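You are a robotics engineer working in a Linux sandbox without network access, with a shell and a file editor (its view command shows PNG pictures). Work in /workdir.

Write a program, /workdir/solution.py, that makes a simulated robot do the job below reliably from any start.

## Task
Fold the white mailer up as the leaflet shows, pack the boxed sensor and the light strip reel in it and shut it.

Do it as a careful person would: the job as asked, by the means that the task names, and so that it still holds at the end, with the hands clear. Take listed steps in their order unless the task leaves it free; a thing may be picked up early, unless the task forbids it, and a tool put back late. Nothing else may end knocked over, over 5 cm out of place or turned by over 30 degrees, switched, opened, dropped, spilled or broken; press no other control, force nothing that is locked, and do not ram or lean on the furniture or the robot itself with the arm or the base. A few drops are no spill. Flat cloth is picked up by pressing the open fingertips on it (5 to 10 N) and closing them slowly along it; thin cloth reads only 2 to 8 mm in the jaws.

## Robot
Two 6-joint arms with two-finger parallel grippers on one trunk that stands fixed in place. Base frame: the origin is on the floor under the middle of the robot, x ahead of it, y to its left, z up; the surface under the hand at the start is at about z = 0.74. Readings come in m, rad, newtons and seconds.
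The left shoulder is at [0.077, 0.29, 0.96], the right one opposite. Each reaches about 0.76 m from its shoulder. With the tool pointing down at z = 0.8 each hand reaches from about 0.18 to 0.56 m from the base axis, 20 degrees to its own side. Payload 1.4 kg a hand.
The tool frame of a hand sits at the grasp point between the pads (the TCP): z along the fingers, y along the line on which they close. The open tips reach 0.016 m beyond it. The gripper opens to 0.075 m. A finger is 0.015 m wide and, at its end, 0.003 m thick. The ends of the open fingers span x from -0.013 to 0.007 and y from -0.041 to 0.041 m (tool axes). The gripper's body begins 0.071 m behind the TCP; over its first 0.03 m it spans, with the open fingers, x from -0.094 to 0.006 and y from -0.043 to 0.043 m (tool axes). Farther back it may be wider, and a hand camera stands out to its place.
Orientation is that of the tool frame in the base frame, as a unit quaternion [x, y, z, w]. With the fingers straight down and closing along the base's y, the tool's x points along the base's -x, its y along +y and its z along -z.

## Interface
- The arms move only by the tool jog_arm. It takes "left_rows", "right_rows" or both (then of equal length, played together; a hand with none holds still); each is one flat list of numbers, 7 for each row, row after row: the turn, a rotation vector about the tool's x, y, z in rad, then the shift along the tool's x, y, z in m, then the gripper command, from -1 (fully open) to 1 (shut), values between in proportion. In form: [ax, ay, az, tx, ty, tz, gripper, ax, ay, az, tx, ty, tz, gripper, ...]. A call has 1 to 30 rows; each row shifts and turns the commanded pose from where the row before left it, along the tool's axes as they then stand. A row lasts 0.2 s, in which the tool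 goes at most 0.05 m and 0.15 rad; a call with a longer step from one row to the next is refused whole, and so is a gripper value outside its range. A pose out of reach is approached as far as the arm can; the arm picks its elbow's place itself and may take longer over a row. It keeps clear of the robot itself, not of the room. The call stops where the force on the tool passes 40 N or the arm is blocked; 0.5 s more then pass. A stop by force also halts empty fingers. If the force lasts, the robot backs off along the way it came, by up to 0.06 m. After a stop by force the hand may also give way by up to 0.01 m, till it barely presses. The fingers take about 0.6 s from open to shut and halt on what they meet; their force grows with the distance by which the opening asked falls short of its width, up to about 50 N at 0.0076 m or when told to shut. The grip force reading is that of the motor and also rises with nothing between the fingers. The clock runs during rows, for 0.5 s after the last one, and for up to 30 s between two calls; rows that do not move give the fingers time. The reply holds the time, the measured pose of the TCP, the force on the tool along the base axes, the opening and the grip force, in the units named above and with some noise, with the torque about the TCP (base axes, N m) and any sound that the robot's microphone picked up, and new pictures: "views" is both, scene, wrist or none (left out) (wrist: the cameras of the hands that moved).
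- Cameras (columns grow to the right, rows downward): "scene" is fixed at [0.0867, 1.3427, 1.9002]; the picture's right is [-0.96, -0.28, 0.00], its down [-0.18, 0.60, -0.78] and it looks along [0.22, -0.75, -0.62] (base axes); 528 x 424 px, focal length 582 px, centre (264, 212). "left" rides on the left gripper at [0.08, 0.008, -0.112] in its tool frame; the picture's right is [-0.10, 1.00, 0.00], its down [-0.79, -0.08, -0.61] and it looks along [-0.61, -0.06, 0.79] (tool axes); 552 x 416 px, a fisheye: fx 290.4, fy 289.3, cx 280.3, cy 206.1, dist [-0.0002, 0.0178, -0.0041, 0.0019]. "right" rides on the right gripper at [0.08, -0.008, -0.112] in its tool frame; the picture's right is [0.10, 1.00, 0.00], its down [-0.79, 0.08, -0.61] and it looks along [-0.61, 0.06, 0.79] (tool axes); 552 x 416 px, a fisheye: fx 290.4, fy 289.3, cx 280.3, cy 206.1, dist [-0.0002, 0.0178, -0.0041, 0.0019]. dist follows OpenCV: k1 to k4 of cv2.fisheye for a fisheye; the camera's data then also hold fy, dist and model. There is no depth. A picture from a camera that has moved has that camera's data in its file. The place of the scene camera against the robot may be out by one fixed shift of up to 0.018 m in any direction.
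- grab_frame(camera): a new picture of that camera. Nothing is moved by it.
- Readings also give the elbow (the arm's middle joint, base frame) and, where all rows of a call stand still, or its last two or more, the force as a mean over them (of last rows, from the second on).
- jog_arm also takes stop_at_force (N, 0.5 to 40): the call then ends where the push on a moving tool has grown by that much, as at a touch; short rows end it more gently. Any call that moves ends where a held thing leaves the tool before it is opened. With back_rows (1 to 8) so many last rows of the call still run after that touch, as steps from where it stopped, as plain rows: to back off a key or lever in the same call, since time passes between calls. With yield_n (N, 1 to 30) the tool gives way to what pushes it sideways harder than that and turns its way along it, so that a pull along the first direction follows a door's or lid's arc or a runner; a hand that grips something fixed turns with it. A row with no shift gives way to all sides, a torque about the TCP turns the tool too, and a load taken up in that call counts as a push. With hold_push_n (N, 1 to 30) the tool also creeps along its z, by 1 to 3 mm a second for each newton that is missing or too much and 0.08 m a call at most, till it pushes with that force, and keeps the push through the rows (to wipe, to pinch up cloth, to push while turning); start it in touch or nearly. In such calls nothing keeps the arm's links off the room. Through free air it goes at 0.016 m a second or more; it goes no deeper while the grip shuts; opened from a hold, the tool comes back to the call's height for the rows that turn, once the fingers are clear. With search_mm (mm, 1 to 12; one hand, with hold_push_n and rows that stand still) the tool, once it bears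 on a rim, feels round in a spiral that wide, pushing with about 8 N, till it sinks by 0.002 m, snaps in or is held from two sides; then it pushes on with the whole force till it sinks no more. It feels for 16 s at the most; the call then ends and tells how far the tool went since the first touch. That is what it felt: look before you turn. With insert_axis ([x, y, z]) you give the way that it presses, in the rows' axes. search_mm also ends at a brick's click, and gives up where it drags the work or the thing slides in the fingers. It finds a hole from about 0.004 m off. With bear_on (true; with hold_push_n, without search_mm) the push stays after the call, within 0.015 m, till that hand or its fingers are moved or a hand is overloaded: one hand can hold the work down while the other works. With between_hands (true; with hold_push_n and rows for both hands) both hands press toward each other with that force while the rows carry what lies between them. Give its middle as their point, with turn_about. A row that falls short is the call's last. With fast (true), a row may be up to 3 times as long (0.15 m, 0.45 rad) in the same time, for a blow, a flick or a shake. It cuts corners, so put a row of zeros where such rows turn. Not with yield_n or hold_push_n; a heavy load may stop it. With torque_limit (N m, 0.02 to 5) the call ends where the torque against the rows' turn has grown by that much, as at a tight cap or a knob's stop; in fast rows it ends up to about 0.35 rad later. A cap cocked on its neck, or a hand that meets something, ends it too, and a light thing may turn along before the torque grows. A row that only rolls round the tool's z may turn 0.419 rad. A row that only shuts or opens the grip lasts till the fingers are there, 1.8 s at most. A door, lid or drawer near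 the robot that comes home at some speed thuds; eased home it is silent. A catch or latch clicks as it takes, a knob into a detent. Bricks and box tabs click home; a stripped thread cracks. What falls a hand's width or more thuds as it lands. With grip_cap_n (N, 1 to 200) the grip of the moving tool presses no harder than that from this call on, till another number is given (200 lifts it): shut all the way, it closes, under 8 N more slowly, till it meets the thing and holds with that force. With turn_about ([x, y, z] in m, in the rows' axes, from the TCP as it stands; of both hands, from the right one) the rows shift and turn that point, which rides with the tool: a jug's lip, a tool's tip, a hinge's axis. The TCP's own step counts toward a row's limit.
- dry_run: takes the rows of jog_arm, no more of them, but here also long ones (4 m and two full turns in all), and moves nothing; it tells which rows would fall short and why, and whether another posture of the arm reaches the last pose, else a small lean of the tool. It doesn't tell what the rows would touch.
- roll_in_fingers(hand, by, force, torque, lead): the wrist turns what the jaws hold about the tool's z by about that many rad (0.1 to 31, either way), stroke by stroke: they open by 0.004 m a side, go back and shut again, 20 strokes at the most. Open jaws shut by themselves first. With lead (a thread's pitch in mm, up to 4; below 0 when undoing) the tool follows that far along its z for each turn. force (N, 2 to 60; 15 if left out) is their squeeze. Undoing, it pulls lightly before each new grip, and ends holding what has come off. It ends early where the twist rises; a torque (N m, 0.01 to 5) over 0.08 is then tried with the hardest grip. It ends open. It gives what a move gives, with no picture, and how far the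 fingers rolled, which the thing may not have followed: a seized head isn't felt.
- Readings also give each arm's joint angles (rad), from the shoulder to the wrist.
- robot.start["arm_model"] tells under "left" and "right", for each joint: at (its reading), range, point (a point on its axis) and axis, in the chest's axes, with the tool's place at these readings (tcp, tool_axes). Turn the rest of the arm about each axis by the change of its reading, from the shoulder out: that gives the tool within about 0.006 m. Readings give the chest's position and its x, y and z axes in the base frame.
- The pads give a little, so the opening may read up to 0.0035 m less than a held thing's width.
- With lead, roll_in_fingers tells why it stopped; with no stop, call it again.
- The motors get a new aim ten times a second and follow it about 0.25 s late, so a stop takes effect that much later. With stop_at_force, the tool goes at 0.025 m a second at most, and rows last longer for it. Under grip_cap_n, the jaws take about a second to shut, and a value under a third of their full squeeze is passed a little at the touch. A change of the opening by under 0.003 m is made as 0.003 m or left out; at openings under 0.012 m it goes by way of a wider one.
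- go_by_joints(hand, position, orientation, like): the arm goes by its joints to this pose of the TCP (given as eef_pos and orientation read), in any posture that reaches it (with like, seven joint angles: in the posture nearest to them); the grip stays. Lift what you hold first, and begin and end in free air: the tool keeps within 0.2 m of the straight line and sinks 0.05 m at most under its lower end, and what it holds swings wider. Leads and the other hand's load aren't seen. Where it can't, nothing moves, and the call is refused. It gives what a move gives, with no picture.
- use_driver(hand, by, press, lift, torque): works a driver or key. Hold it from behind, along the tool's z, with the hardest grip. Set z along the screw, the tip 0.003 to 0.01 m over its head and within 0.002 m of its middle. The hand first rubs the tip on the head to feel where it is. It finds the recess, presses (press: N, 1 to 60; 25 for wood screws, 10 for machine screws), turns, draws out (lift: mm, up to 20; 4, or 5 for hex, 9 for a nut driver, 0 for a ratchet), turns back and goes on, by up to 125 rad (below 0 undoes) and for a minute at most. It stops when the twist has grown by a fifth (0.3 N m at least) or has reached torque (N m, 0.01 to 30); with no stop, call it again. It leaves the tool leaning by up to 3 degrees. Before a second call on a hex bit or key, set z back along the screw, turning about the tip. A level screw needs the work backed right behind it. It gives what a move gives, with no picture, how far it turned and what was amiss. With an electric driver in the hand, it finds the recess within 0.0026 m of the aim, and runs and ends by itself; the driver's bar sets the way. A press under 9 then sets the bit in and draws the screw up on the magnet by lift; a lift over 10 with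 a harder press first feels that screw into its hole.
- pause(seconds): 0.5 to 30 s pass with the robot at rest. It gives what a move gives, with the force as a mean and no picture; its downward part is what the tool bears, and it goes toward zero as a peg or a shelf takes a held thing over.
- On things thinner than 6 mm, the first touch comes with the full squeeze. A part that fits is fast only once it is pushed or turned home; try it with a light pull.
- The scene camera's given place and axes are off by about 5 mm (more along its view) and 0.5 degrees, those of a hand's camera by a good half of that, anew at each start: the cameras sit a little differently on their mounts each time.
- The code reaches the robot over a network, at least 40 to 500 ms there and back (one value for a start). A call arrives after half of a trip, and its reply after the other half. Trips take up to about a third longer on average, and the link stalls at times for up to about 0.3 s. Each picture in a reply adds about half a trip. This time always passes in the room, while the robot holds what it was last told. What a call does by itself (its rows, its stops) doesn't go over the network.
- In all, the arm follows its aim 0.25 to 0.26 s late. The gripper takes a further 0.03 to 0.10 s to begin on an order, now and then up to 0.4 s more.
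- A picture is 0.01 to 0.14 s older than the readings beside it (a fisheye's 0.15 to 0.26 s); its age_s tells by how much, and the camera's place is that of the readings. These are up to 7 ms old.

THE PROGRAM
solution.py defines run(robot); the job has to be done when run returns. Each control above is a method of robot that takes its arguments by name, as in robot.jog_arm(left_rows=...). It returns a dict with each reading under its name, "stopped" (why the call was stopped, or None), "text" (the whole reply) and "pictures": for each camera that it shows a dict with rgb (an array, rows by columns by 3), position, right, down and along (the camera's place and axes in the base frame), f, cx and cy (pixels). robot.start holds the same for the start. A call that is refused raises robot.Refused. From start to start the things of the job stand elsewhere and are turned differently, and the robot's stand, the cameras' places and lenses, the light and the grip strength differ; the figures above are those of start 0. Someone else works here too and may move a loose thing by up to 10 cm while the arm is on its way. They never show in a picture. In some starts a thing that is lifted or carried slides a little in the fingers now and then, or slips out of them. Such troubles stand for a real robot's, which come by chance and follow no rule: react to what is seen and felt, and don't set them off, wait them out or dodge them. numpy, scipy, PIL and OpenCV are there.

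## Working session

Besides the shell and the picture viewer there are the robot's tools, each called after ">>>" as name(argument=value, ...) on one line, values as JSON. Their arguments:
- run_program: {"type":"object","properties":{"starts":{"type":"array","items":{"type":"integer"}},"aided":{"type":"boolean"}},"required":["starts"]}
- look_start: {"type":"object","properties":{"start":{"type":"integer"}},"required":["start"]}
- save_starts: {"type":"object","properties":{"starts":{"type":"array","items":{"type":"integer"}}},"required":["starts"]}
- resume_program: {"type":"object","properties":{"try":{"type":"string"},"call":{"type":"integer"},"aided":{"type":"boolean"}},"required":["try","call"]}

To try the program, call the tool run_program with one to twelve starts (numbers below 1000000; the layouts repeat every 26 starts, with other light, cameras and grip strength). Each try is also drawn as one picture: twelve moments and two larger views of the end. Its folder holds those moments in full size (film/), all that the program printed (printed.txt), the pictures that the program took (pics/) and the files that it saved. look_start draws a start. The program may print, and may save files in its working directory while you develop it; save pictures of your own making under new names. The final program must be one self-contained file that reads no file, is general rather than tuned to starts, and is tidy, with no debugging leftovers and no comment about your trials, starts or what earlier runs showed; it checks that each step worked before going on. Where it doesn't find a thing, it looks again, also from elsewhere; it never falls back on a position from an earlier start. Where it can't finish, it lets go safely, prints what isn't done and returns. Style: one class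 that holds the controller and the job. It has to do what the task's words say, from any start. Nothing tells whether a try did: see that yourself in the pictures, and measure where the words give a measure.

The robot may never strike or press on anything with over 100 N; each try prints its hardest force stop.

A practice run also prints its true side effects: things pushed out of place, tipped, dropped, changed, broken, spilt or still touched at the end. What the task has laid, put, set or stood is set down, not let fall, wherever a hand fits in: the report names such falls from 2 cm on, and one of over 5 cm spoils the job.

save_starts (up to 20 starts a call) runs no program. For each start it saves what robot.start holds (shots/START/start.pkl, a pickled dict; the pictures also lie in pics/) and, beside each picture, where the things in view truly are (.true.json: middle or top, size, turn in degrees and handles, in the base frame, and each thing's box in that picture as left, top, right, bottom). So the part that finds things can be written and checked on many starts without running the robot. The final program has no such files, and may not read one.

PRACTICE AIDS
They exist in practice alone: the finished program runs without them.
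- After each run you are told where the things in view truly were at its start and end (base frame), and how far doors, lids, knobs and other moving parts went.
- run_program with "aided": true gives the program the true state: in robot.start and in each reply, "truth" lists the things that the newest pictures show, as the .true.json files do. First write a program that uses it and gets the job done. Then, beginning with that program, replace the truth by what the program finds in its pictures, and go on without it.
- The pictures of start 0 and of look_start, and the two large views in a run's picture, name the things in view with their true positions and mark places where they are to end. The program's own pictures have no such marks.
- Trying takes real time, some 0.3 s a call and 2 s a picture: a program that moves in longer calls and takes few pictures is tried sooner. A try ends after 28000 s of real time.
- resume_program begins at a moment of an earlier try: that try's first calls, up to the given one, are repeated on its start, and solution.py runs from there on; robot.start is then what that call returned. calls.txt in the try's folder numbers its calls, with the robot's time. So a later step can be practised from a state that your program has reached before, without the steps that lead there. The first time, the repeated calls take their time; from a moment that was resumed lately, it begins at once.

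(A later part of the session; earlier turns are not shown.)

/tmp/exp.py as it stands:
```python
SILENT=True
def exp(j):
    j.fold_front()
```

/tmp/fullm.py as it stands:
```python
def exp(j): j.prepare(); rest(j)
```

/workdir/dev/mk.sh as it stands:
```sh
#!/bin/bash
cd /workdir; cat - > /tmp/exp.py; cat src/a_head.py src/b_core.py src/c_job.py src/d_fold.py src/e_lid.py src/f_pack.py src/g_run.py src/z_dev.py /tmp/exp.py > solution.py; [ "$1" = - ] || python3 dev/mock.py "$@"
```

```bash
cd /workdir && cat src/c_job.py src/g_run.py src/z_dev.py
```

```text
    # ---------------------------------------------------------------- keeping track of the mailer

    def seek_angle(self, view, panel, span):
        """Tries a panel at all angles of a span and takes the one that shows best. Tells whether the view bears on it."""
        angles, state, scores = np.arange(span[0], span[1] + 1, 2.5), self.state.copy(), []
        for state[ANGLE[panel]] in np.radians(angles):
            scores.append(self.match(view, state))
        expected = 3 * np.exp(-((angles - self.angle(panel)) / 15) ** 2)
        self.assume(panel, angles[np.argmax(scores + expected)], 4.5)
        return np.ptp(scores) > 4

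    def refit(self, view):
        """Fits the state to a view, from where it is and from the likely shifts. Gives the edges found, or 0 if too few."""
        state, cov, best = self.state.copy(), self.cov.copy(), None
        for shift in [np.zeros(3)] + self.likely_shifts(view):
            self.state, self.cov = state.copy(), cov.copy()
            if shift.any():
                if np.linalg.norm((best[1][POSE] - state[POSE] - shift) * [1, 1, 150]) < 7:
                    break
                self.state[POSE] += shift
                self.doubt(POSE, [6, 6, 0.05])
            fitted, spread, edges = self.fit(view, self.state, (8, 5, 4, 3) if shift.any() else (14, 9, 6, 4, 3))
            score = edges["found"].sum() - 0.3 * (~edges["found"]).sum() - 8 * shift.any()
            if best is None or score > best[0]:
                best = score, fitted, spread, edges
        found, outline = best[3]["found"], ~best[3]["rim"]
        self.note("edges", seen=best[3])
        good = found.sum() >= 35 and found[outline].sum() > 0.55 * outline.sum()
        self.state, self.cov = best[1:3] if good else (state, cov)
        return found.sum() * good

    def refit_from(self, view, indices, guesses, spread):
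        """Fits the state to a view from several guesses of some of its entries, and keeps the best fit."""
        before = best = 0, self.state, self.cov
        for guess in guesses:
            self.state, self.cov = before[1].copy(), before[2].copy()
            self.forget(indices, guess, spread)
            best = max(best, (self.refit(view), self.state, self.cov), key=lambda fitted: fitted[0])
        _, self.state, self.cov = best
        return best[0]

    def look(self, s, spans={}, widely=False):
        """Updates the estimate from a hand's picture, seeking the angles of some panels over spans of degrees.

        Tells whether the mailer and those panels were seen.
        """
        view = self.take_view(s)
        self.arrive(s, view["q"])
        if self.touched:
            self.doubt(POSE, [4, 4, 0.04])
            bent = [k for k in self.loose if abs(self.state[k]) > 0.05]
            self.doubt(bent, 0.03)
        good = self.refit(view)
        for panel, span in spans.items():
            good = good or self.refit_from(view, [ANGLE[panel]], np.radians(np.arange(*span, 20)), 0.15)
        if widely and not good:
            good = self.refit_from(view, POSE, self.search_mailer(view, 60), [15, 15, 0.1])
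        if spans and good:
            shown = [self.seek_angle(view, panel, span) for panel, span in spans.items()]
            good = self.refit(view) and all(shown)
        self.touched &= not good
        return bool(good)

    def see(self, s, spans={}):
        """Looks with a hand from where it is and, if that fails, from other places."""
        pose = self.where(s), self.axes(s), self.jaws[s]
        if self.look(s, spans):
            return
        for x, y, z, heading, tilt in (330, 190, 230, 0, 15), (400, 230, 230, -60, 15), (300, 300, 300, -25, 15):
            self.hover({s: (*self.in_base((x, s * y, z), tool(s * heading, tilt)), 75)})
            if self.look(s, spans, widely=True):
                self.hover({s: pose})
                return
        self.hover({s: pose})
        if not (spans and self.look(s)):
            raise Unfinished("the mailer is not to be seen as it should be")

    def overview(self, spans={}):
        """Looks at the mailer from above with both hands."""
        self.hover({s: (*self.in_base((330, s * 170, 240), tool(0, 18)), 75) for s in HAND})
        if not [s for s in HAND if self.look(s, spans)]:
            flat = abs(self.state[3:2 + len(PANELS)]).max() < 0.4
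            if not (flat and self.find_blank(self.take_view(1))):
                self.see(1, spans)
            self.look(-1, spans)

    def find_blank(self, view):
        """Seeks the flat blank anywhere in a view."""
        before, best = (self.state.copy(), self.cov.copy()), None
        self.arrive(view["s"], view["q"])
        for pose in self.search_mailer(view, 180):
            self.forget(POSE, pose, [50, 50, 0.2])
            state, cov, edges = self.fit(view, self.state, (20, 14, 9, 6, 4, 3))
            found = edges["found"][~edges["rim"]]
            if found.sum() > 120 and found.mean() > 0.75 and (best is None or found.mean() > best[0]):
                best = found.mean(), state, cov
        self.state, self.cov = best[1:] if best else before
        return best is not None

    def survey(self, rise):
        """Looks over the table from several postures, which calibrates the arms. Tells whether the blank was found."""
        views = {s: [] for s in HAND}
        for x, y, z, heading, tilt in (310, 170, 300, 0, 12), (380, 130, 250, -50, 5), (330, 330, 300, 25, 10), (330, 170, 300, -10, 25):
            self.hover({s: (*self.in_base((x, s * y, z + rise), tool(s * heading, tilt)), 75) for s in HAND})
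            for s in HAND:
                views[s].append(self.take_view(s))
        for s in HAND:
            self.calibrate_camera(views[s])
        views, found = [view for pair in zip(*views.values()) for view in pair], False
        for view in views:
            if not found:
                found = self.find_blank(view)
                continue
            self.arrive(view["s"], view["q"])
            state, cov, edges = self.fit(view, self.state, (30, 20, 14, 9, 6, 4, 3))
            if edges["found"].sum() > 60 and edges["found"][~edges["rim"]].mean() > 0.75:
                self.state, self.cov = state, cov
        self.measure_table(views)
        for name in ITEMS:
            spotted = [each for each in (self.spot(name, view) for view in views) if each]
            if spotted:
                self.items[name] = max(spotted, key=lambda each: each[1])[0]
        return found

    def measure_table(self, views):
        """Finds the x at which the table top begins, and the x at which something stands on it behind the blank."""
        green, seen = (sum(self.table_map(view, view["green"] > level) for view in views) for level in (0.55, -np.inf))
        rows = np.flatnonzero((green[:, 75:275] > 0.5).sum(1) > 25)
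        if len(rows):
            self.table_edge = 4.0 * rows[0] + 4
        origin, heading = self.frame()
        blank = np.zeros(green.shape, np.uint8)
        for outline in OUTLINE:
            corners = outline @ heading[:2, :2].T + origin[:2] + [0, 700]
            cv2.fillPoly(blank, [np.int32(corners[:, ::-1] / 4)], 1)
        taken = (green < 0.2 * seen) & (cv2.dilate(blank, np.ones((7, 7), np.uint8)) == 0)
        rows = np.flatnonzero(cv2.morphologyEx(np.uint8(taken), cv2.MORPH_OPEN, np.ones((3, 3), np.uint8))[165:, 155:196].any(1))
        if len(rows):
            self.table_end = 660 + 4.0 * rows[0]

    # ---------------------------------------------------------------- handling card

    def in_base(self, place, axes):
        """A place and tool axes of the base frame (height over the table) in the mailer frame."""
        origin, heading = self.frame()
        return (np.add(place, [0, 0, TABLE]) - origin) @ heading, heading.T @ axes

    def axes(self, s):
        """The tool axes at which a hand aims, in the mailer frame."""
        return self.frame()[1].T @ self.aim[s][1]

    def aside(self, s):
        """The pose of a hand that keeps out of the way."""
        return *self.in_base((300, s * 330, 220), tool(0, 10)), self.jaws[s]

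    def margin(self, s, place, axes):
        """How far (rad) the arm is from a limit with the fingertips at a place of the mailer frame."""
        origin, heading = self.frame()
        return inverse(s, origin + heading @ (place - axes @ TIP), heading @ axes)[1]

    def felt(self, s):
        """The force on a hand, in the mailer frame."""
        return np.array(self.reading[HAND[s] + "_force"]) @ self.frame()[1]

    def torque(self, s):
        """The torque (N mm) on a hand about its TCP, in the mailer frame."""
        return np.array(self.reading[HAND[s] + "_wrist_torque"]) * 1000 @ self.frame()[1]

    def press(self, s, x, y, axes, force):
        """Holds flat card down with both open fingertips, rocking the hand until they bear evenly."""
        self.point[s] = lowest_edge(axes)
        self.settle(s, [(x, y, 40), (x, y, 10)], axes, 75, tolerance=1.5)
        self.move(s, (x, y, 2), stride=4, rest=0)
        self.move(s, (x, y, 2), force=-15 * Z, rest=1)
        rocker = unit(np.cross(axes[:, 1], Z))
        for _ in range(4):
            excess = self.torque(s) @ rocker / (15 * 75)
            if abs(excess) < 0.2:
                break
            axes = about(rocker, 3 * np.clip(excess, -0.6, 0.6)) @ axes
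            self.move(s, (x, y, 2), axes, rest=0)
        self.move(s, (x, y, 2), force=-force * Z, rest=0)

    def pin(self, s, x, y, axes, force, z=2):
        """Holds level card down with the shut fingertips."""
        self.point[s] = lowest_edge(axes)
        self.settle(s, [(x, y, z + 43), (x, y, z + 8)], axes, 0, tolerance=1.5)
        self.move(s, (x, y, z), stride=4, rest=0)
        self.move(s, [(x, y, z)] * 3, force=np.outer([0.2, 0.6, 1], -force * Z), rest=0)

    def land(self, s, place):
        """Sets the working point down on a level surface, and learns from the touch how high the hand truly is."""
        self.move(s, [place] * 2, force=[0 * Z, -7 * Z], stride=4)
        self.arrive(s, self.read_joints(s))
        tcp, axes, points, joints = self.true_arm(s)
        row = np.zeros((1, STATE_SIZE))
        row[0, ARM[s] + JOINTS] = np.cross(joints, tcp + axes @ self.point[s] - points)[:, 2] @ self.error_basis(s, self.last_posture[s])
        miss = place[2] - self.where(s)[2] - 0.1 * self.felt(s)[2]
        self.note("land", miss, self.felt(s))
        if self.felt(s)[2] > 3 and abs(miss) < 8:
            self.learn(row, [miss], 0.6)

    def let_go(self, s, rise=80):
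        """Takes the load off a hand that presses, and lifts it."""
        self.move(s, self.where(s) + np.outer([0, 6, rise], Z), force=(0, 0, 0), rest=0)

    def back_out(self, s, distance, gap=None):
        """Draws a hand back along its fingers."""
        self.move(s, self.where(s) - distance * self.axes(s)[:, 2], force=(0, 0, 0), jaws=gap, rest=0)

    def bench(self, lead):
        """The pose in which the mailer is worked on: square to the robot, its middle at least lead from the table's edge."""
        best = np.clip(self.table_end - 297, 388, 402) if self.angle("back") < 30 else 410
        return np.array([max(best, self.table_edge + lead), 0, 0])

    def off(self, goal):
        """How far the mailer is from a pose, in units of what is still good enough."""
        return abs(np.r_[self.state[:2] - goal[:2], wrapped(self.state[2] - goal[2])] / [8, 15, 0.055]).max()

    def align(self, goal, grips, slack=1):
        """Slides the blank to a pose, unless it is off by less than the slack."""
        for attempt in range(8):
            if self.off(goal) < (1 + attempt / 6 if attempt else slack):
                return
            self.drag(goal, grips)
            self.overview()
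        raise Unfinished("the blank could not be slid into place")

    def drag(self, goal, choice):
        """Slides the blank toward a pose under a fingertip of each hand, as far as they reach with a choice of grips."""
        origin, heading = self.frame()
        swing, shift = wrapped(goal[2] - self.state[2]), np.r_[goal[:2] - origin[:2], 0] @ heading
        axes = {s: heading.T @ (tool(0, 23, s * 25) if self.angle("back") > 30 else tool(-s * 10, 8, s * 6)) for s in HAND}

        def route(grip, share, count=4):
            return np.array([shift * part + turn(swing * part * Z) @ grip + 3 * Z for part in np.linspace(0, share, count)])

        def room(s, path):
            reach = min(self.margin(s, place + lift * Z, axes[s]) for place in path for lift in (-25, 90))
            return min(reach - 0.1, ((origin + path @ heading.T)[:, 0].min() - max(self.table_edge + 15, 310)) / 200)

        options = []
        for share in 1, 0.6, 0.35, 0.15:
            routes = [route(grip, share) for grip in choice]
            rooms = {s: [room(s, path) for path in routes] for s in HAND}
            for i, j in np.ndindex(len(choice), len(choice)):
                merit = min(rooms[1][i], rooms[-1][j], (((routes[i] - routes[j]) @ heading[1]).min() - 160) / 600)
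                options.append((merit + share * (merit > 0), share, {1: choice[i], -1: choice[j]}))
        _, share, grips = max(options, key=lambda option: option[0])
        self.note("drag", _, share, *grips.values())
        paths = {s: route(grips[s], share, int(share * (np.linalg.norm(shift) + 160 * abs(swing)) / 18) + 2) for s in HAND}
        self.hover({s: (paths[s][0] - 85 * axes[s][:, 2], axes[s], 0) for s in HAND})
        self.point = {s: lowest_edge(axes[s]) for s in HAND}
        self.play({s: self.plan(s, paths[s][0] + 9 * Z) for s in HAND})
        self.play({s: self.plan(s, [paths[s][0]] * 3, force=np.outer([0, -3, -9], Z), stride=4) for s in HAND}, rest=0)
        first, extra = {s: self.where(s) for s in HAND}, {s: 4.5 * unit(paths[s][1] - paths[s][0]) for s in HAND}
        beyond = {s: 5 * unit(paths[s][-1] - paths[s][-2]) for s in HAND}
        for k in [*range(1, len(paths[1])), *[-1] * 6]:
            ahead = {s: paths[s][k] + first[s] - paths[s][0] + beyond[s] * (k < 0) for s in HAND}
            if k < 0 and max((ahead[s] - self.where(s)) @ unit(beyond[s]) for s in HAND) < 2:
                break
            self.play({s: self.plan(s, ahead[s], force=extra[s] - 9 * Z, stride=9) for s in HAND}, rest=0)
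            extra = {s: self.make_up(s, ahead[s], extra[s]) for s in HAND}
        last = {s: self.where(s) for s in HAND}
        self.play({s: self.plan(s, last[s] - np.outer([0, 8, 80], axes[s][:, 2]), force=(0, 0, 0)) for s in HAND}, rest=0)
        last = {s: last[s] - 1.4 * beyond[s] for s in HAND}
        before, after = (complex(*(each[1] - each[-1])[:2]) for each in (first, last))
        turned = np.angle(after / before)
        moved = (last[1] + last[-1] - turn(turned * Z) @ (first[1] + first[-1])) / 2
        self.forget(POSE, [*(origin + heading @ moved)[:2], wrapped(self.state[2] + turned)], [10, 10, 0.08])
        self.note("expected", self.state[:2], np.degrees(self.state[2]))

    def pinch_up(self, s, edge, level, gap, lift):
        """Starts a fold: one fingertip presses inside the crease, the other pinches the free edge and lifts it."""
        hinge = s * X
        edge = np.add(edge, s * 4 * Y)
        self.point[s] = lowest_edge(level) + s * gap / 2 * Y
        self.settle(s, edge + 35 * Z, about(hinge, -3) @ level, gap, tolerance=2)
        self.look(s)
        self.settle(s, edge + 8 * Z, tolerance=1.2)
        self.move(s, [edge] * 2, force=[0 * Z, -6 * Z], stride=4, rest=0)
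        roll = -3.0
        for _ in range(8):
            self.move(s, edge, about(hinge, roll) @ level, -25 * Z, stride=4, rest=0)
            share = 0.5 - self.torque(s) @ hinge / (25 * gap)
            self.note("share", roll, share, self.where(s), self.felt(s), trace=s)
            if 0.62 < share < 0.9:
                break
            roll += np.clip(3.5 * (0.76 - share), -1.2, 1.8)
        self.set_jaws(s, gap - 24, 8.5, 5)
        self.point[s] = lowest_edge(level) - s * self.gap(s) / 2 * Y
        place = self.where(s) * [1, 1, 0] + 2 * Z
        self.note("gap", self.gap(s), place, roll, share)
        self.move(s, [place] * 3, [about(hinge, part) @ level for part in (roll + 2, 28, lift)], np.outer([-30, -30, -23], Z), swing=0.07)
        self.note("gap", self.gap(s), self.where(s), self.felt(s), peek=s)
        self.set_jaws(s, 75, rest=2)
        self.move(s, [place + 4 * Z, place + 45 * Z], [about(hinge, lift) @ level, about(hinge, 10) @ level], (0, 0, 0))

    def shovel(self, s, x, edge, crease, tilt, gap):
        """Slides the lower finger under a flap whose fold is started, and brings the upper one near its face."""
        axes = tool(0, tilt, s * 45)
        self.point[s] = lowest_edge(axes) + s * (gap / 2 + 3) * Y
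        self.settle(s, [(x, s * (edge + 16), 35), (x, s * (edge + 13), 6)], axes, gap, tolerance=2)
        self.land(s, (x, s * (edge + 13), 0))
        self.move(s, (x, s * (edge + 13), 2), force=(0, 0, 0), rest=0)
        self.note("hover", self.where(s), self.felt(s))
        self.follow(s, [(x, s * y, 2.5) for y in np.linspace(edge, crease + 25, 3)], axes, (0, -s * 1.5, 0.5), stride=6)
        self.point[s] = TIP + s * 4.5 * Y
        self.move(s, (x, s * (crease + 12), 9.5), force=(0, -s * 2, 0), jaws=9, stride=2)

    def assume(self, panel, degrees, spread=8.0):
        """Sets what a panel's angle should be after a step."""
        self.forget([ANGLE[panel]], np.radians(degrees), np.radians(spread))

    @staticmethod
    def until(done, trouble, tries=4):
        """Yields a try for as long as something is not done, and gives up when the tries are spent."""
        for attempt in range(tries):
            if done():
                return
            yield attempt
        if not done():
            raise Unfinished(trouble)

    def until_bent(self, panel, degrees, tries=4):
        """Yields a try for as long as a panel is not seen to stand at some angle or more."""
        name = panel if panel in MIDDLE_PANELS else f"{HAND[panel[1]]} {panel[0]}"
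        return self.until(lambda: self.angle(panel) >= degrees, f"the {name} panel does not keep its fold", tries)

    def start_fold(self, panel):
        """Lifts the edge of a flap that lies flat far enough for a finger to get under it."""
        s, (edge, tilt, gap, lift) = panel[1], STARTED[panel]
        level = tool(0, max(tilt, 15 * (self.angle("back") > 30)))
        for _ in self.until_bent(panel, 10, tries=5):
            self.hover({s: (np.add(edge, [0, -s * 32, 85]), level, gap)})
            self.pinch_up(s, edge, level, gap, lift)
            self.assume(panel, 17)
            self.see(s, {panel: (0, 45)})

    # ---------------------------------------------------------------- the job

    def prepare(self):
        """Finds everything and clears the room that the blank needs."""
        if not any(self.survey(rise) for rise in (0, 50, -40)):
            raise Unfinished("the flat mailer is not to be seen")
        self.note("table", self.table_edge, self.table_end, *self.items.values())
        for name in ITEMS:
            self.make_room(name)

    def attempt(self, step, spans, *arguments):
        """Does a step. If it goes wrong, draws back, seeks the angles of the panels that it bends, and begins it again."""
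        for _ in range(2):
            try:
                return step(*arguments)
            except (Unfinished, self.robot.Refused) as trouble:
                print(f"Looking again because {trouble}.")
            self.retire()
            self.doubt(POSE, [15, 15, 0.1])
            self.overview(spans)
        return step(*arguments)

    def fold(self):
        self.attempt(self.fold_front, {"front": (0, 110), ("front ear", -1): (-55, 45)})
        self.attempt(self.start_sides, {("inner", s): (0, 45) for s in HAND})
        self.attempt(self.fold_back, {"back": (0, 110), ("wing", 1): (-30, 50)})
        for s in -1, 1:
            self.attempt(self.fold_ears, {"back": (40, 110), ("back ear", s): (-10, 110), ("front ear", s): (-55, 110)}, s)
        for s in -1, 1:
            self.attempt(self.fold_side, {("outer", s): (0, 95)}, s)

    def fill(self):
        for name in ITEMS:
            self.attempt(self.pack, {}, name)

    def shut(self):
        for s in HAND:
            self.attempt(self.fold_flaps, {"lid": (-35, 35), "tuck": (0, 100), ("wing", s): (-30, 110)}, s)
        self.attempt(self.close_lid, {"lid": (-20, 92)})

    def retire(self):
        """Lets go of everything and takes both hands out of the way."""
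        for s in HAND:
            with suppress(Bumped):
                self.move(s, self.where(s), force=(0, 0, 0), rest=0)
                self.set_jaws(s, min(max(self.gap(s) + 20, self.jaws[s]), 75))
            with suppress(Bumped):
                if self.where(s)[2] < 170:
                    self.back_out(s, 55)
                    self.let_go(s, np.clip(130 - self.where(s)[2], 10, 90))
        for s in HAND:
            with suppress(Bumped):
                self.hover({s: self.aside(s)})

    def work(self):
        steps = [("finding the things", self.prepare), ("folding the mailer", self.fold), ("packing it", self.fill), ("shutting it", self.shut)]
        try:
            while steps:
                steps[0][1]()
                steps.pop(0)
        except (Unfinished, self.robot.Refused) as trouble:
            print(f"Stopped because {trouble}. Not done: {', '.join(name for name, _ in steps)}.")
        self.retire()


def run(robot):
    MailerJob(robot).work()

import pickle, os, glob, traceback
np.set_printoptions(precision=1, suppress=True, linewidth=200)
TRUE={'front':'front wall','back':'back wall','lid':'lid','tuck':'tuck flap'}; SHORT={'front':'F','back':'B','lid':'LID','tuck':'TUCK'}
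for _s in HAND:
    for _n,_t,_k in (('front ear','front ear','fe'),('back ear','back ear','be'),('outer','outer wall','o'),('top','wall top','t'),('inner','inner wall','i'),('wing','lid wing','w')):
        TRUE[_n,_s]=HAND[_s]+' '+_t; SHORT[_n,_s]=HAND[_s][0].upper()+_k
class Spy:
    def __init__(s,r,j): s.r=r; s.j=j; s.start=r.start; s.Refused=r.Refused
    def __getattr__(s,n):
        def f(**k):
            o=getattr(s.r,n)(**k); s.j.calls+=1; s.j.soak(o)
            if n=='jog_arm':
                x=[l for l in o['text'].split('\n') if l and not l.startswith(('left_','right_','t:','chest','pictures','stops so')) and 'joints allow' not in l]
                if x or o['stopped']: print('   !!',s.j.calls,str(x)[:170])
            return o
        return f
class Dev(MailerJob):
    def __init__(s,robot):
        s.calls=0; s.truth={}; s.shots=[]; s.fresh=set(); s.quiet=False; s.trace=0; s.peeks=True; s.said={}; s.lastck=-9; s.stop_at=None
        super().__init__(Spy(robot,s))
        if robot.start['t']>0:
            key=lambda f:(round(abs(float(f[12:].split('_')[0])-robot.start['t'])*0.01+abs(float(f[12:-4].split('_')[1])-robot.start['left_eef_pos'][0]),3),-os.path.getmtime(f))
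            s.__dict__.update(pickle.load(open(min(glob.glob('/workdir/ck/*.pkl'),key=key),'rb'))); s.quiet=False; s.lastck=s.calls
            for h in list(s.locked): s.lock(h)
        s.soak(robot.start)
    def soak(s,r):
        for t in r.get('truth',[]) or []:
            n=t['name'].replace('white mailer ',''); s.truth[n]=t; s.fresh.add(n)
        seen={t['name'].replace('white mailer ',''):t for t in r.get('truth',[]) or []}
        for w in('front','back'):
            for h in HAND:
                e=seen.get(TRUE[w+' ear',h])
                if e and TRUE[w] not in seen and 'white mailer' in s.truth:
                    x=np.array(e['axis'])*h*(1 if w=='back' else -1); d=np.radians(s.truth['white mailer']['yaw']+90)
                    s.truth[TRUE[w]]=dict(s.truth.get(TRUE[w],{}),now=np.degrees(np.arctan2(x[2],(x[0]*np.cos(d)+x[1]*np.sin(d))*(1 if w=='back' else -1)))); s.fresh.add(TRUE[w])
    def ck(s,name=''):
        if s.calls==s.lastck: print('==',name); return
        s.reading=s.robot.pause(seconds=0.5); s.lastck=s.calls
        pickle.dump({k:v for k,v in s.__dict__.items() if not callable(v) and k not in('robot','reading','shots','trace','peeks','quiet','stop_at','lastck','said')},open('/workdir/ck/%.2f_%.4f.pkl'%(s.reading['t'],s.reading['left_eef_pos'][0]),'wb'))
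        print('== CK',name,s.calls,s.reading['t'])
    def make_view(s,h,pic):
        s.shots.append(dict(cam=HAND[h],pic=pic,tag=str(s.calls),read={k:v for k,v in s.reading.items() if k not in('pictures','truth')},truth=dict(s.truth),fresh=set(s.fresh),state=s.state.copy(),cov=s.cov.copy(),rising={k:v.copy() for k,v in s.rising.items()},white=dict(s.white),touched=s.touched))
        return super().make_view(h,pic)
    def peek(s,*cams,tag='peek'):
        s.fresh=set()
        for c in cams:
            p=s.robot.grab_frame(camera=HAND.get(c,c))['pictures'][HAND.get(c,c)]
            if c in HAND: w=dict(s.white); s.make_view(c,p); s.white=w
            else: s.shots.append(dict(cam=c,pic=p,tag=str(s.calls)))
        s.show(tag)
    def show(s,tag=''):
        m=s.truth.get('white mailer'); a=[]
        for p,n in TRUE.items():
            e=s.angle(p); t=s.truth[n]['now'] if n in s.fresh else None
            if t is not None:
                bad=tag!='peek' and abs(t-e)>4.5
                if bad or abs(t-s.said.get(p,0))>2.5: a.append('%s=%d'%(SHORT[p],round(t))+('(%d)!'%round(e) if bad else '')); s.said[p]=t
            elif not m and abs(e-s.said.get(p,0))>3.5 and tag!='peek': a.append('%s~%d'%(SHORT[p],round(e))); s.said[p]=e
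        err=''
        if m and 'white mailer' in s.fresh:
            h=s.frame()[1]; err='d %s %.1f'%(np.round((np.array(m['centre'])*1000-s.frame()[0])@h+[0,3,0])[:2].astype(int),(m['yaw']+90-np.degrees(s.state[2])+180)%360-180)+(' tilt %d'%m['tilt'] if m['tilt'] else '')
        print('  #%d'%(len(s.shots)-1),tag,' '.join(a),'| %.0f %.0f %.1f'%(*s.state[:2],np.degrees(s.state[2])),err)
    def look(s,h,spans={},widely=False):
        s.fresh=set(); ok=super().look(h,spans,widely); s.shots[-1].update(spans=spans,ok=ok,after=s.state.copy())
        s.show(HAND[h][0].upper()+('look' if ok else 'LOOKFAIL')); return ok
    def note(s,tag,*v,peek=None,trace=None,side=None,seen=None):
        if seen is not None: s.seen=seen; return
        if s.quiet or (trace and not s.trace): return
        if trace and s.trace==3: side,trace=trace,None
        if trace and s.trace>1: s.fresh=set(); [s.robot.grab_frame(camera=c) for c in ('scene',HAND[-trace])]; tag=' '.join('%s=%d'%(SHORT[p],round(s.truth[n]['now'])) for p,n in TRUE.items() if n in s.fresh and abs(s.truth[n]['now']-s.angle(p))>3); m=s.truth['white mailer']; v=(*v,s.felt(trace),((np.array(m['centre'])*1000-s.frame()[0])@s.frame()[1])[:2],m['yaw'])
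        if side and s.truth: s.robot.grab_frame(camera=HAND[side]); v=(*v,[s.truth.get(TRUE[p,side],{}).get('now',0) for p in ('outer','top','inner','back ear','front ear')]+[s.truth['back wall']['now']])
        print('  ',tag,*[np.round(x*1.,2) if np.ndim(x)==0 else np.round(x,1) for x in v])
        if peek is not None and s.peeks and s.truth: s.peek(peek)
    def say(s,h): print('  ',HAND[h][0],s.where(h),'F',np.array(s.reading[HAND[h]+'_force'])@s.frame()[1],'g%.1f'%s.gap(h))
def _stage(n):
    def f(s,*a):
        name=n+(str(a) if a else '').replace(',','')
        s.ck(name)
        assert name!=s.stop_at
        return getattr(MailerJob,n)(s,*a)
    f.nick=n; setattr(Dev,n,f)
for _n in('make_room','fold_front','start_sides','fold_back','fold_ears','fold_side','roll_side','pack','fold_flaps','close_lid'): _stage(_n)
def rest(j,first=''):
    real=j.attempt; on=[not first]
    def attempt(step,spans,*a):
        name=step.__name__ if step.__name__!='f' else step.nick
        on[0]|=name+''.join(map(str,a))==first
        if on[0]: real(step,spans,*a)
    j.attempt=attempt
    j.fold(); j.fill(); j.shut(); j.retire()
def run(robot):
    import sys
    out=sys.stdout
    if SILENT: sys.stdout=open('log.txt','w',buffering=1)
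    j=Dev(robot); end='DONE'
    try: exp(j)
    except AssertionError: end='ASSERT'
    except Unfinished as e: end='UNFINISHED %s'%e; j.peek('scene',1,-1)
    except Exception: end=traceback.format_exc()[-600:]
    finally:
        pickle.dump(j.shots,open('shots.pkl','wb')); print(end)
        if SILENT: sys.stdout=out; print(end,'| looks failed',sum(not x.get('ok',True) for x in j.shots))
SILENT=False
```

```bash
cd /workdir && cat dev/mock.py && dev/mk.sh 15 < /tmp/fullm.py | grep -v '^  ' | tail -40
```

```text
"""kinematic stand-in with clearance checks. usage: mock.py START | mock.py ckTIME"""
import pickle,json,sys,os,io,contextlib,numpy as np,glob,inspect,warnings
from scipy.spatial import cKDTree, Delaunay
warnings.simplefilter('ignore')
os.chdir('/tmp')
G={}; exec(compile(open('/workdir/solution.py').read(),'solution.py','exec'),G); globals().update({k:v for k,v in G.items() if not k.startswith('__')})
arg=sys.argv[1] if len(sys.argv)>1 else '11'
cache={}
def cloud(gap):
    g=int(gap/8)*8
    if g not in cache:
        P=[]
        for part in hand_parts(g):
            d=part[:,None]+(part[None]-part[:,None])*np.linspace(0,1,9)[:,None,None,None]; P.append(d.reshape(-1,3))
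        P=np.vstack(P); cache[g]=P[np.unique(np.round(P/5),axis=0,return_index=True)[1]]
    return cache[g]
FL=np.argwhere(LABELS[::3,::3]>=0)*3; FK=LABELS[FL[:,0],FL[:,1]]; FP=np.c_[FL-300,0*FK]
rep={}
def body(s,tcp,R,gap):
    q=inverse(s,tcp,R)[0]; P=forward(s,q)[2]; w=tcp+R@[-44,0,-166.3]
    links=np.vstack([np.linspace(P[2],P[3],8),np.linspace(P[3],w,3)])
    return cloud(gap)@R.T+tcp,links
def check(j,s,others):
    fr=[f for f in inspect.stack(0) if f.filename=='solution.py' and f.function not in('order','plan','move','settle','play','follow','<dictcomp>','run','hover','f','let_go','back_out')][0]
    key='%s:%d %s'%(fr.function,fr.lineno,HAND[s][0]); tcp,R=j.aim[s]; C,L=body(s,tcp,R,j.jaws[s]); far=C[cloud(j.jaws[s])[:,2]<-12]
    C2,L2=body(-s,*j.aim[-s],j.jaws[-s]); T=cKDTree(C2)
    rots,sh=place_panels(j.state); W=np.einsum('nij,nj->ni',rots[FK],FP)+sh[FK]; up=W[:,2]>748
    A=np.vstack([C,L]); r=np.r_[np.zeros(len(C)),np.full(len(L),35)]
    trunk=(np.linalg.norm(np.maximum(np.c_[A[:,0]-155,abs(A[:,1])-450,A[:,2]-860],0),axis=1)-r).min()
    v=dict(ik=inverse(s,tcp,R)[1]*100,table=far[:,2].min()-740,trunk=trunk,hand=min(T.query(C)[0].min(),T.query(L)[0].min()-35,cKDTree(L2).query(C)[0].min()-35,cKDTree(L2).query(L)[0].min()-70))
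    tc,Rc=others[:2]; Cc,Lc=body(s,tc,Rc,j.jaws[s]); A=np.vstack([Cc,Lc])
    v['cmdtrunk']=(np.linalg.norm(np.maximum(np.c_[A[:,0]-155,abs(A[:,1])-450,A[:,2]-860],0),axis=1)-np.r_[np.zeros(len(Cc)),np.full(len(Lc),35)]).min()
    v['cmdik']=inverse(s,tc,Rc)[1]*100
    Cd,Ld=body(-s,*j.command[-s],j.jaws[-s]); v['cmdhand']=min(T.query(Cc)[0].min(),cKDTree(Cd).query(Cc)[0].min(),cKDTree(Ld).query(Lc)[0].min()-70)
    if up.any():
        d,i=cKDTree(W[up]).query(far)
        for k in set(FK[up][i[d<8]]): v[SHORT[PANELS[k]]]=d[FK[up][i]==k].min()
    for k,x in v.items():
        if x<dict(ik=8,table=6,trunk=15,hand=20,cmdtrunk=15,cmdhand=15,cmdik=1).get(k,6): rep.setdefault(key,{})[k]=min(x,rep.get(key,{}).get(k,99))
L0=[i for i,l in enumerate(open('/workdir/solution.py')) if l.startswith('def exp')][0]
class Robot:
    class Refused(Exception): pass
    def __init__(s):
        s.start=pickle.load(open('/workdir/shots/%s/start.pkl'%(11 if arg[:2]=='ck' else arg),'rb')); s.s=dict(s.start); s.s['text']='heard: click'; s.s['stopped']=None
        if arg[:2]=='ck':
            f=max(glob.glob('/workdir/ck/%s*'%arg[2:]),key=os.path.getmtime); s.start['t']=float(f[12:].split('_')[0]); s.start['left_eef_pos']=[float(f[12:-4].split('_')[1]),0,1]
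    def sync(s):
        j=s.j
        for h in HAND:
            q=inverse(h,*j.aim[h])[0]; p,R=forward(h,q-j.joint_error(h,q,j.rising[h],j.state))[:2]
            s.s[HAND[h]+'_eef_pos']=list(p/1000); s.s[HAND[h]+'_orientation']=list(Rotation.from_matrix(R).as_quat()); s.s[HAND[h]+'_finger_gap']=max(j.jaws[h],8*(j.jaws[h]==0))/1000
        return dict(s.s)
    def jog_arm(s,**k):
        assert len({len(v) for n,v in k.items() if 'rows' in n})==1
        for h in HAND.values():
            if h+'_rows' in k: r=np.reshape(k[h+'_rows'],(-1,7)); assert 0<len(r)<=30 and abs(r[:,6]).max()<=1
        s.s['t']+=0.7+0.2*len(r); return s.sync()
    def go_by_joints(s,**k): return s.pause(seconds=0.5)
    def pause(s,seconds): return s.sync()
    def grab_frame(s,camera): return dict(s.s)
r=Robot(); Dev=G['Dev']; rt=Dev.order
def rows_to(j,s,q,g):
    o=rt(j,s,q,g); check(j,s,o); return o
TH={t['name']:t for c in('scene','left','right') for t in json.load(open('/workdir/shots/%s/pics/000_%s.true.json'%(11 if arg[:2]=='ck' else arg,c)))['things']}
def survey(j,rise):
    m=TH['white mailer']; V=[MailerJob.make_view(j,s,r.start['pictures'][HAND[s]]) for s in HAND]
    j.hover({s:(*j.in_base((330,s*170,300),tool(0,20)),75) for s in HAND}); j.state[:3]=m['centre'][0]*1000,m['centre'][1]*1000,wrapped(np.radians(m['yaw']+90))
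    j.table_edge=[284,336,224,220,264,316,244,324,212,212,216,228,284,308,236,324,220,196,224,292,212,232,348,208,176,200][int(arg)]
    j.items={n:np.array([TH[k]['centre'][0]*1000,TH[k]['centre'][1]*1000,np.radians((TH[k]['yaw']+90)%180-90)*(n=='sensor')]) for n,k in(('sensor','boxed sensor'),('reel','light strip reel'))}
    return True
def look(j,s,spans={},**k): return True
def stage(j,name=''): rep['== %s t=%.0f %s'%(name,r.s['t'],j.state[:2].round())]={}
Dev.take_view=lambda j,s:None; Dev.spot=lambda j,n,v,f=0:(j.items[n].copy(),1); Dev.holds=lambda *a:True; Dev.note=lambda *a,**k:None; Dev.settle=lambda j,s,p,axes=None,jaws=None,tolerance=0,stride=35.:j.move(s,p,axes,(0,0,0),jaws,stride); Dev.order=rows_to; Dev.survey=survey; Dev.look=look; Dev.peek=lambda *a,**k:None; Dev.ck=stage; G['MOCK']=True
def side_closed(j,s):
    j.hover({s:j.beside(s)}); j.clicks=int(s>0)
    for n,a in ('outer',90),('top',82),('inner',98): j.assume((n,s),a)
    return True
Dev.side_closed=side_closed
def see_lid(j):
    j.hover({s: ((-20, s * 170, 230), tool(-s * 80, 30), 72) for s in HAND})
    if getattr(j,'lidseen',0): j.assume('lid',91); j.assume('tuck',88)
    else: j.assume('lid',0); j.assume('tuck',60)
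    j.lidseen=1
Dev.see_lid=see_lid
buf=io.StringIO()
try:
    with contextlib.redirect_stdout(buf):
        j=Dev(r); r.j=j; j.reading=r.sync(); G['exp'](j)
finally:
    for k,v in rep.items(): print(k,' '.join('%s=%.0f'%x for x in v.items()))
    print('mock t=%.0f'%r.s['t'])
== roll_side(1) t=554 [408.  -0.] 
raise_side:1389 l Li=0 Lw=3 Lt=2 Lo=4
raise_side:1391 l Li=1 Lw=3
roll_side:1408 l Lw=3 Lfe=5
release:1339 r Rfe=1 Ro=4 Rt=1 Ri=1
seat_tabs:1432 l Lw=4 Lfe=2
seat_tabs:1436 l Lw=3 Lfe=1
seat_tabs:1440 l Lw=4
fold_side:1496 l TUCK=1
== pack('sensor') t=592 [408.  -0.] 
== make_room('sensor') t=592 [408.  -0.] 
carry:1796 l LID=3
carry:1800 l LID=3
carry:1804 l LID=3
== pack('reel') t=621 [408.  -0.] 
== make_room('reel') t=621 [408.  -0.] 
carry:1796 r LID=3
carry:1800 r LID=3
carry:1804 r LID=3
== fold_flaps(1) t=649 [408.  -0.] 
hold_by_wall:1325 r F=6
fold_tuck:1521 l TUCK=0 Lw=1 LID=1
fold_tuck:1523 l Lw=2 LID=2 TUCK=2
fold_wing:1548 l Lw=0 LID=3
fold_wing:1552 l Lw=1 LID=1
fold_wing:1557 l Lw=1
== fold_flaps(-1) t=716 [408.  -0.] 
hold_by_wall:1325 l F=6
hold_by_wall:1332 l Lt=2 Li=4 Lo=4 cmdtrunk=8
fold_wing:1548 r Rw=1 LID=1
fold_wing:1552 r Rw=1 LID=1
fold_wing:1557 r Rw=1
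== close_lid t=768 [408.  -0.] 
back_up:1602 r B=3 LID=4
lower_lid:1613 l TUCK=0 LID=5
press_lid:1621 l TUCK=5
press_lid:1623 l TUCK=6
press_lid:1625 l TUCK=2
close_lid:1656 l TUCK=1
mock t=836
```

```bash
cd /workdir && cat src/a_head.py
```

```text
"""Folds the white mailer, packs the boxed sensor and the light strip reel, and shuts it.

Lengths are in mm, forces in N. A hand is named by its side: +1 left, -1 right.
The mailer frame sits on the table under the middle of the mailer's floor, with x toward the lid.
"""
import re
from contextlib import suppress

import cv2
import numpy as np
from scipy.spatial.distance import cdist
from scipy.spatial.transform import Rotation

HAND = {1: "left", -1: "right"}
TABLE = 740.0
TRUNK_FRONT, TRUNK_TOP = 155.0, 860.0
X, Y, Z = np.eye(3)

# Arm: joint ranges, joint stiffness (N mm / rad), link lengths, and the lag of a joint moving down / up.
LIMITS = np.array([[-2.583, 3.019], [-1.536, 2.059], [0.035, 3.054], [-1.536, 1.536], [0.035, 3.107], [-2.059, 2.059]])
STIFFNESS = np.array([80e3, 80e3, 80e3, 10e3, 10e3, 10e3])
UPPER_ARM, FOREARM, FOREARM_BEND = 264.0, np.hypot(245, 60), np.arctan2(60, 245)
LAG = np.array([[-6, -16, -22, -15, -13, -12], [6, 22, 10, 15, 13, 12]]) / 1000
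BACKLASH = np.array([2, 1, 0.6, 3, 3, 4.5]) / 1000
TIP = np.array([1.0, 0.0, 16.0])

# Blank: panel -> (parent, point on its crease, direction from the crease to its free edge, outline).
# An outline starts and ends on the crease. Panels come in pairs where the name has a side.
CARD = 3.0
MIDDLE_PANELS = {
    "floor": (None, (0, 0), (1, 0), [(-56.5, 0), (-56.5, 93.2), (56.5, 93.2), (56.5, 0)]),
    "front": ("floor", (-56.5, 0), (-1, 0), [(-56.5, 0), (-56.5, 90), (-119, 90), (-119, 10.5), (-113.5, 9), (-108.5, 0)]),
    "back": ("floor", (56.5, 0), (1, 0), [(56.5, 0), (56.5, 90), (119.8, 90), (119.8, 0)]),
    "lid": ("back", (119.8, 0), (1, 0), [(119.8, 0), (119.8, 82), (229.5, 82), (229.5, 0)]),
    "tuck": ("lid", (229.5, 0), (1, 0), [(229.5, 0), (229.5, 77.5), (268, 77.5), (277, 75), (284, 68.5), (286.5, 59.5), (286.5, 0)]),
}
SIDE_PANELS = {
    "front ear": ("front", (0, 90), [(-59.5, 90), (-59.5, 138), (-62, 141.5), (-101, 141.5), (-114.5, 118), (-117.5, 90)]),
    "back ear": ("back", (0, 90), [(59.5, 90), (59.5, 138), (62, 141.5), (101, 141.5), (114.5, 118), (117.5, 90)]),
    "outer": ("floor", (0, 93.2), [(-57.5, 93.2), (-57.5, 156.2), (57.5, 156.2), (57.5, 93.2)]),
    "top": ("outer", (0, 156.2), [(-53.5, 156.2), (-53.5, 163.1), (53.5, 163.1), (53.5, 156.2)]),
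    "inner": ("top", (0, 163.1), [(-53.2, 163.1), (-50.5, 223.5), (-41, 223.5), (-40, 225.5), (-20, 225.5), (-19, 223.5),
                                  (19, 223.5), (20, 225.5), (40, 225.5), (41, 223.5), (50.5, 223.5), (53.2, 163.1)]),
    "wing": ("lid", (0, 82), [(121.5, 82), (127, 100), (137, 114), (150, 126), (168, 136), (205, 136), (221, 82)]),
}

# Places well inside the blank's outline by which it can be slid: while it is flat, once its front wall stands, and after that.
FLAT_GRIPS = [(x, s * y, 0) for s in HAND for x, y in
              [(0, 190), (0, 130), (0, 45), (-88, 110), (-88, 50), (88, 110), (88, 45), (180, 100), (180, 40), (255, 45)]]
REAR_GRIPS = [grip for grip in FLAT_GRIPS if grip[0] >= 0]
SIDE_GRIPS = [(0, s * 137, 0) for s in HAND]

# How the blank is shifted and turned (rad) for its front wall, so that the right wrist can roll far enough.
SKEW = np.array([0, -20, 0.38])

# Flaps whose fold is started by a pinch: place on the free edge, the tool's tilt, its opening, and how far it lifts.
STARTED = {("front ear", -1): ((-82, -141.5, 0), 6, 66, 42), ("wing", 1): ((176, 136, 0), 40, 66, 44),
           ("inner", -1): ((0, -223.5, 0), 0, 75, 45), ("inner", 1): ((0, 223.5, 0), 0, 75, 45)}

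# Angles of the lid and its tuck flap at which they may come to rest, from shut to upright.
LID_SHAPES = [(88, 90), (68, 104), (54, 52), (50, 72), (28, 68), (0, 60)]

# What is packed: height, width across the jaws, reach from its middle, how far the fingertips go past that, and its y in the mailer.
ITEMS = {"sensor": dict(height=19, width=50, radius=47, grip=-2, slot=34), "reel": dict(height=17, width=56, radius=28, grip=11, slot=-34)}
CARRY_TILT = 34
ROLL_X, ROLL_TILT = -8, 25


def turn(vector):
    """Rotation matrix of a rotation vector."""
    return Rotation.from_rotvec(vector).as_matrix()


def rotvec(matrix):
    return Rotation.from_matrix(matrix).as_rotvec()


def about(axis, degrees):
    return turn(np.asarray(axis, float) * np.radians(degrees))


def wrapped(radians):
    return (radians + np.pi) % (2 * np.pi) - np.pi


def unit(v):
    return v / np.maximum(np.linalg.norm(v, axis=-1, keepdims=True), 1e-9)


def tool(heading, tilt=0.0, lean=0.0):
    """Tool axes: down, then tilted to point along its heading, then with its body leant toward +y."""
    return about(X, -lean) @ about(Z, heading) @ about(Y, -tilt) @ np.diag([-1.0, 1.0, -1.0])


def lowest_edge(axes):
    """The point of the fingertips that meets a level surface first, in the tool frame."""
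    return TIP - 6 * X * np.sign(axes[2, 0]) * (abs(axes[2, 0]) > 0.05)


def forward(s, q):
    """TCP, tool axes, and a point on and the direction of each joint axis."""
    points = np.array([[60, 0, 960], [80, 0, 960], [80, 0, 1224], [325, 0, 1284], [325, 0, 1210], [325, 0, 1170]]) + 300.0 * s * Y
    axes = np.array([-s * Z, Y, Y, Y, s * X, s * Z])
    turns = turn(axes * (q - np.pi / 2 * np.array([0, 0, 1, 1, 1, 0]))[:, None])
    rot, shift = np.eye(3), np.zeros(3)
    for i, step in enumerate(turns):
        point = points[i].copy()
        points[i], axes[i] = rot @ point + shift, rot @ axes[i]
        shift, rot = rot @ (point - step @ point) + shift, rot @ step
    return rot @ [281, 300 * s, 1043.7] + shift, rot @ np.diag([-1.0, 1.0, -1.0]), points, axes


def inverse(s, tcp, axes):
    """Joint angles for a tool pose, and their least distance from a limit (below 0: out of reach)."""
    wrist = tcp - 166.3 * axes[:, 2] - 44 * axes[:, 0] - [60, 300 * s, 960]
    azimuth = np.arctan2(wrist[1], wrist[0])
    local = turn(-azimuth * Z) @ axes
    side = np.arcsin(np.clip(local[1, 2], -1, 1))
    pitch = np.arctan2(-local[0, 2], -local[2, 2])
    out, up = np.hypot(wrist[0], wrist[1]) - 20 + 74.1 * np.sin(pitch), wrist[2] + 74.1 * np.cos(pitch)
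    cosine = (out ** 2 + up ** 2 - UPPER_ARM ** 2 - FOREARM ** 2) / (2 * UPPER_ARM * FOREARM)
    elbow = np.arccos(np.clip(cosine, -1, 1))
    shoulder = np.arctan2(out, up) - np.arctan2(FOREARM * np.sin(elbow), UPPER_ARM + FOREARM * np.cos(elbow))
    rest = (turn(pitch * Y) @ turn(side * X)).T @ local
    q = np.array([-s * azimuth, shoulder, elbow + FOREARM_BEND, pitch + np.pi - shoulder - elbow - FOREARM_BEND,
                  np.pi / 2 + s * side, s * np.arctan2(-rest[1, 0], -rest[0, 0])])
    return q, min((q - LIMITS[:, 0]).min(), (LIMITS[:, 1] - q).min(), elbow - 0.2 if cosine < 1 else 0.8 - cosine)


def hand_parts(gap):
    """Corners of the convex parts of a hand in the tool frame: two fingers, body, camera and wrist."""
    def block(xs, ys, zs):
        return np.array([(x, y, z) for x in xs for y in ys for z in zs], float)

    parts = []
    for side in (1, -1):
        near = [(16, -5, 3), (0, -13, 4.5), (-16, -30, 9.5)]
        far = [(-16, -30, 9.5), (-55, -94, 29)]
        for sections in (near, far):
            parts.append(np.vstack([block((x, 7), (side * gap / 2, side * (gap / 2 + t)), (z,)) for z, x, t in sections]))
    return parts + [block((-94, 7), (-55, 55), (-55, -105)), block((0, 105), (-22, 22), (-105, -145)),
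                    block((-80, -8), (-38, 38), (-105, -205))]


def build_blank():
    """Names, parents, creases and outlines of all panels, parents first."""
    panels = {}
    for name, (parent, point, outward, half) in MIDDLE_PANELS.items():
        outline = [p for p in half if p[1]] + [p for p in half[-1:] if name == "front"] + [(x, -y) for x, y in half[::-1] if y]
        panels[name] = (parent, point, outward, outline)
    for s in HAND:
        for name, (parent, point, outline) in SIDE_PANELS.items():
            parent = (parent, s) if parent in SIDE_PANELS else parent
            panels[name, s] = (parent, (0, s * point[1]), (0, s), [(x, s * y) for x, y in outline])
    names = list(panels)
    parents = [names.index(p[0]) if p[0] else -1 for p in panels.values()]
    pivots = np.array([[*p[1], 0] for p in panels.values()], float)
    axes = np.cross([[*p[2], 0] for p in panels.values()], Z)
    return names, parents, pivots, axes, [np.array(p[3], float) for p in panels.values()]


PANELS, PARENT, PIVOT, CREASE, OUTLINE = build_blank()


def draw_blank():
    """Picture of the flat blank at 1 px/mm around pixel (300, 300) that holds each panel's index, or -1."""
    labels = np.full((600, 600), -1, np.int16)
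    for k, outline in enumerate(OUTLINE):
        cv2.fillPoly(labels, [np.round((outline[:, ::-1] + 300) * 16).astype(np.int32)], k, shift=4)
    return labels


LABELS = draw_blank()


def sample_edges(step=5.0):
    """Points along all panel edges of the flat blank: place, outward normal, panel, and whether the edge is cut."""
    rows = []
    for k, outline in enumerate(OUTLINE):
        sense = np.sign(cv2.contourArea(outline.astype(np.float32), oriented=True))
        for a, b in zip(outline, np.roll(outline, -1, axis=0)):
            length = np.linalg.norm(b - a)
            normal = sense * np.array([b[1] - a[1], a[0] - b[0]]) / length
            count = int(length / step)
            for p in a + (b - a) * (np.arange(count)[:, None] + 0.5) / max(count, 1):
                beyond = LABELS[tuple(np.round(p + 2 * normal + 300).astype(int))]
                joined = beyond >= 0 and (PARENT[k] == beyond or PARENT[beyond] == k)
                rows.append([*p, 0, *normal, 0, k, not joined])
    rows = np.array(rows)
    return rows[:, :3], rows[:, 3:6], rows[:, 6].astype(int), rows[:, 7] > 0


EDGE_POINT, EDGE_NORMAL, EDGE_PANEL, EDGE_CUT = sample_edges()
MOVED_BY = np.eye(len(PANELS), dtype=bool)
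for _k, _parent in enumerate(PARENT[1:], 1):
    MOVED_BY[_k] |= MOVED_BY[_parent]

# Layout of the estimated state. It starts with the mailer's x, y; then comes one angle for each panel (the floor's
# is the mailer's heading); then for each arm the joint offsets, their share that holds only near the last posture,
# the sag of the joints under gravity, the shift and turn of the arm's stand and of its camera, and the lens's errors.
ANGLE = {name: 2 + k for k, name in enumerate(PANELS)}
POSE = [0, 1, 2]
OFFSET, WOBBLE, SAG, STAND, MOUNT = (np.arange(6) + 6 * i for i in range(5))
JOINTS, LENS = np.arange(24), np.arange(30, 33)
ARM_SPREAD = np.r_[[0.015] * 3, [0.035] * 3, [0.002] * 3, [0.004] * 3, 1e-6, 2e-5, 2e-5, 4e-5, 4e-5, 1e-6,
                   2, 2, 3, 0.006, 0.015, 0.003, [3.5] * 3, [0.005] * 3, 0.006, 1, 2]
ARM = {s: 2 + len(PANELS) + len(ARM_SPREAD) * i for i, s in enumerate(HAND)}
STATE_SIZE = 2 + len(PANELS) + 2 * len(ARM_SPREAD)


def place_panels(state):
    """Rotation and shift that take each panel from the flat blank to the base frame."""
    steps = turn(CREASE * state[2:2 + len(PANELS), None])
    rots, shifts = [turn(state[2] * Z)], [np.array([state[0], state[1], TABLE + CARD / 2])]
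    for k, parent in enumerate(PARENT[1:], 1):
        rots.append(rots[parent] @ steps[k])
        shifts.append(shifts[parent] + rots[parent] @ (PIVOT[k] - steps[k] @ PIVOT[k]))
    return np.array(rots), np.array(shifts)


def nearest_card(rots, shifts, eye, points):
    """For rays from the eye through the points: where they first meet card (1 is at the point, inf nowhere)."""
    origin = np.einsum("kji,kj->ki", rots, eye - shifts)[:, None]
    ray = (points - eye) @ rots
    along = -origin[..., 2] / np.where(abs(ray[..., 2]) < 1e-6, 1e-6, ray[..., 2])
    at = np.clip(origin[..., :2] + along[..., None] * ray[..., :2] + 300.5, 0, 599).astype(int)
    hit = (LABELS[at[..., 0], at[..., 1]] == np.arange(len(PANELS))[:, None]) & (along > 0)
    return np.where(hit, along, np.inf).min(0)


def project(lens, eye, axes, points):
    """Pixels of base frame points in a fisheye picture."""
    local = (points - eye) @ axes
    radius = np.hypot(local[..., 0], local[..., 1]) + 1e-9
    angle = np.arctan2(radius, local[..., 2])
    scale = angle * np.polyval([*lens["dist"][::-1], 1], np.minimum(angle, 1.4) ** 2) / radius
    return local[..., :2] * scale[..., None] * lens["focus"] + lens["centre"]


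def pick(image, pixels):
    """Interpolated values of an image at a two-dimensional array of pixels."""
    return cv2.remap(image, pixels.astype(np.float32), None, cv2.INTER_LINEAR, borderMode=cv2.BORDER_REPLICATE)
```

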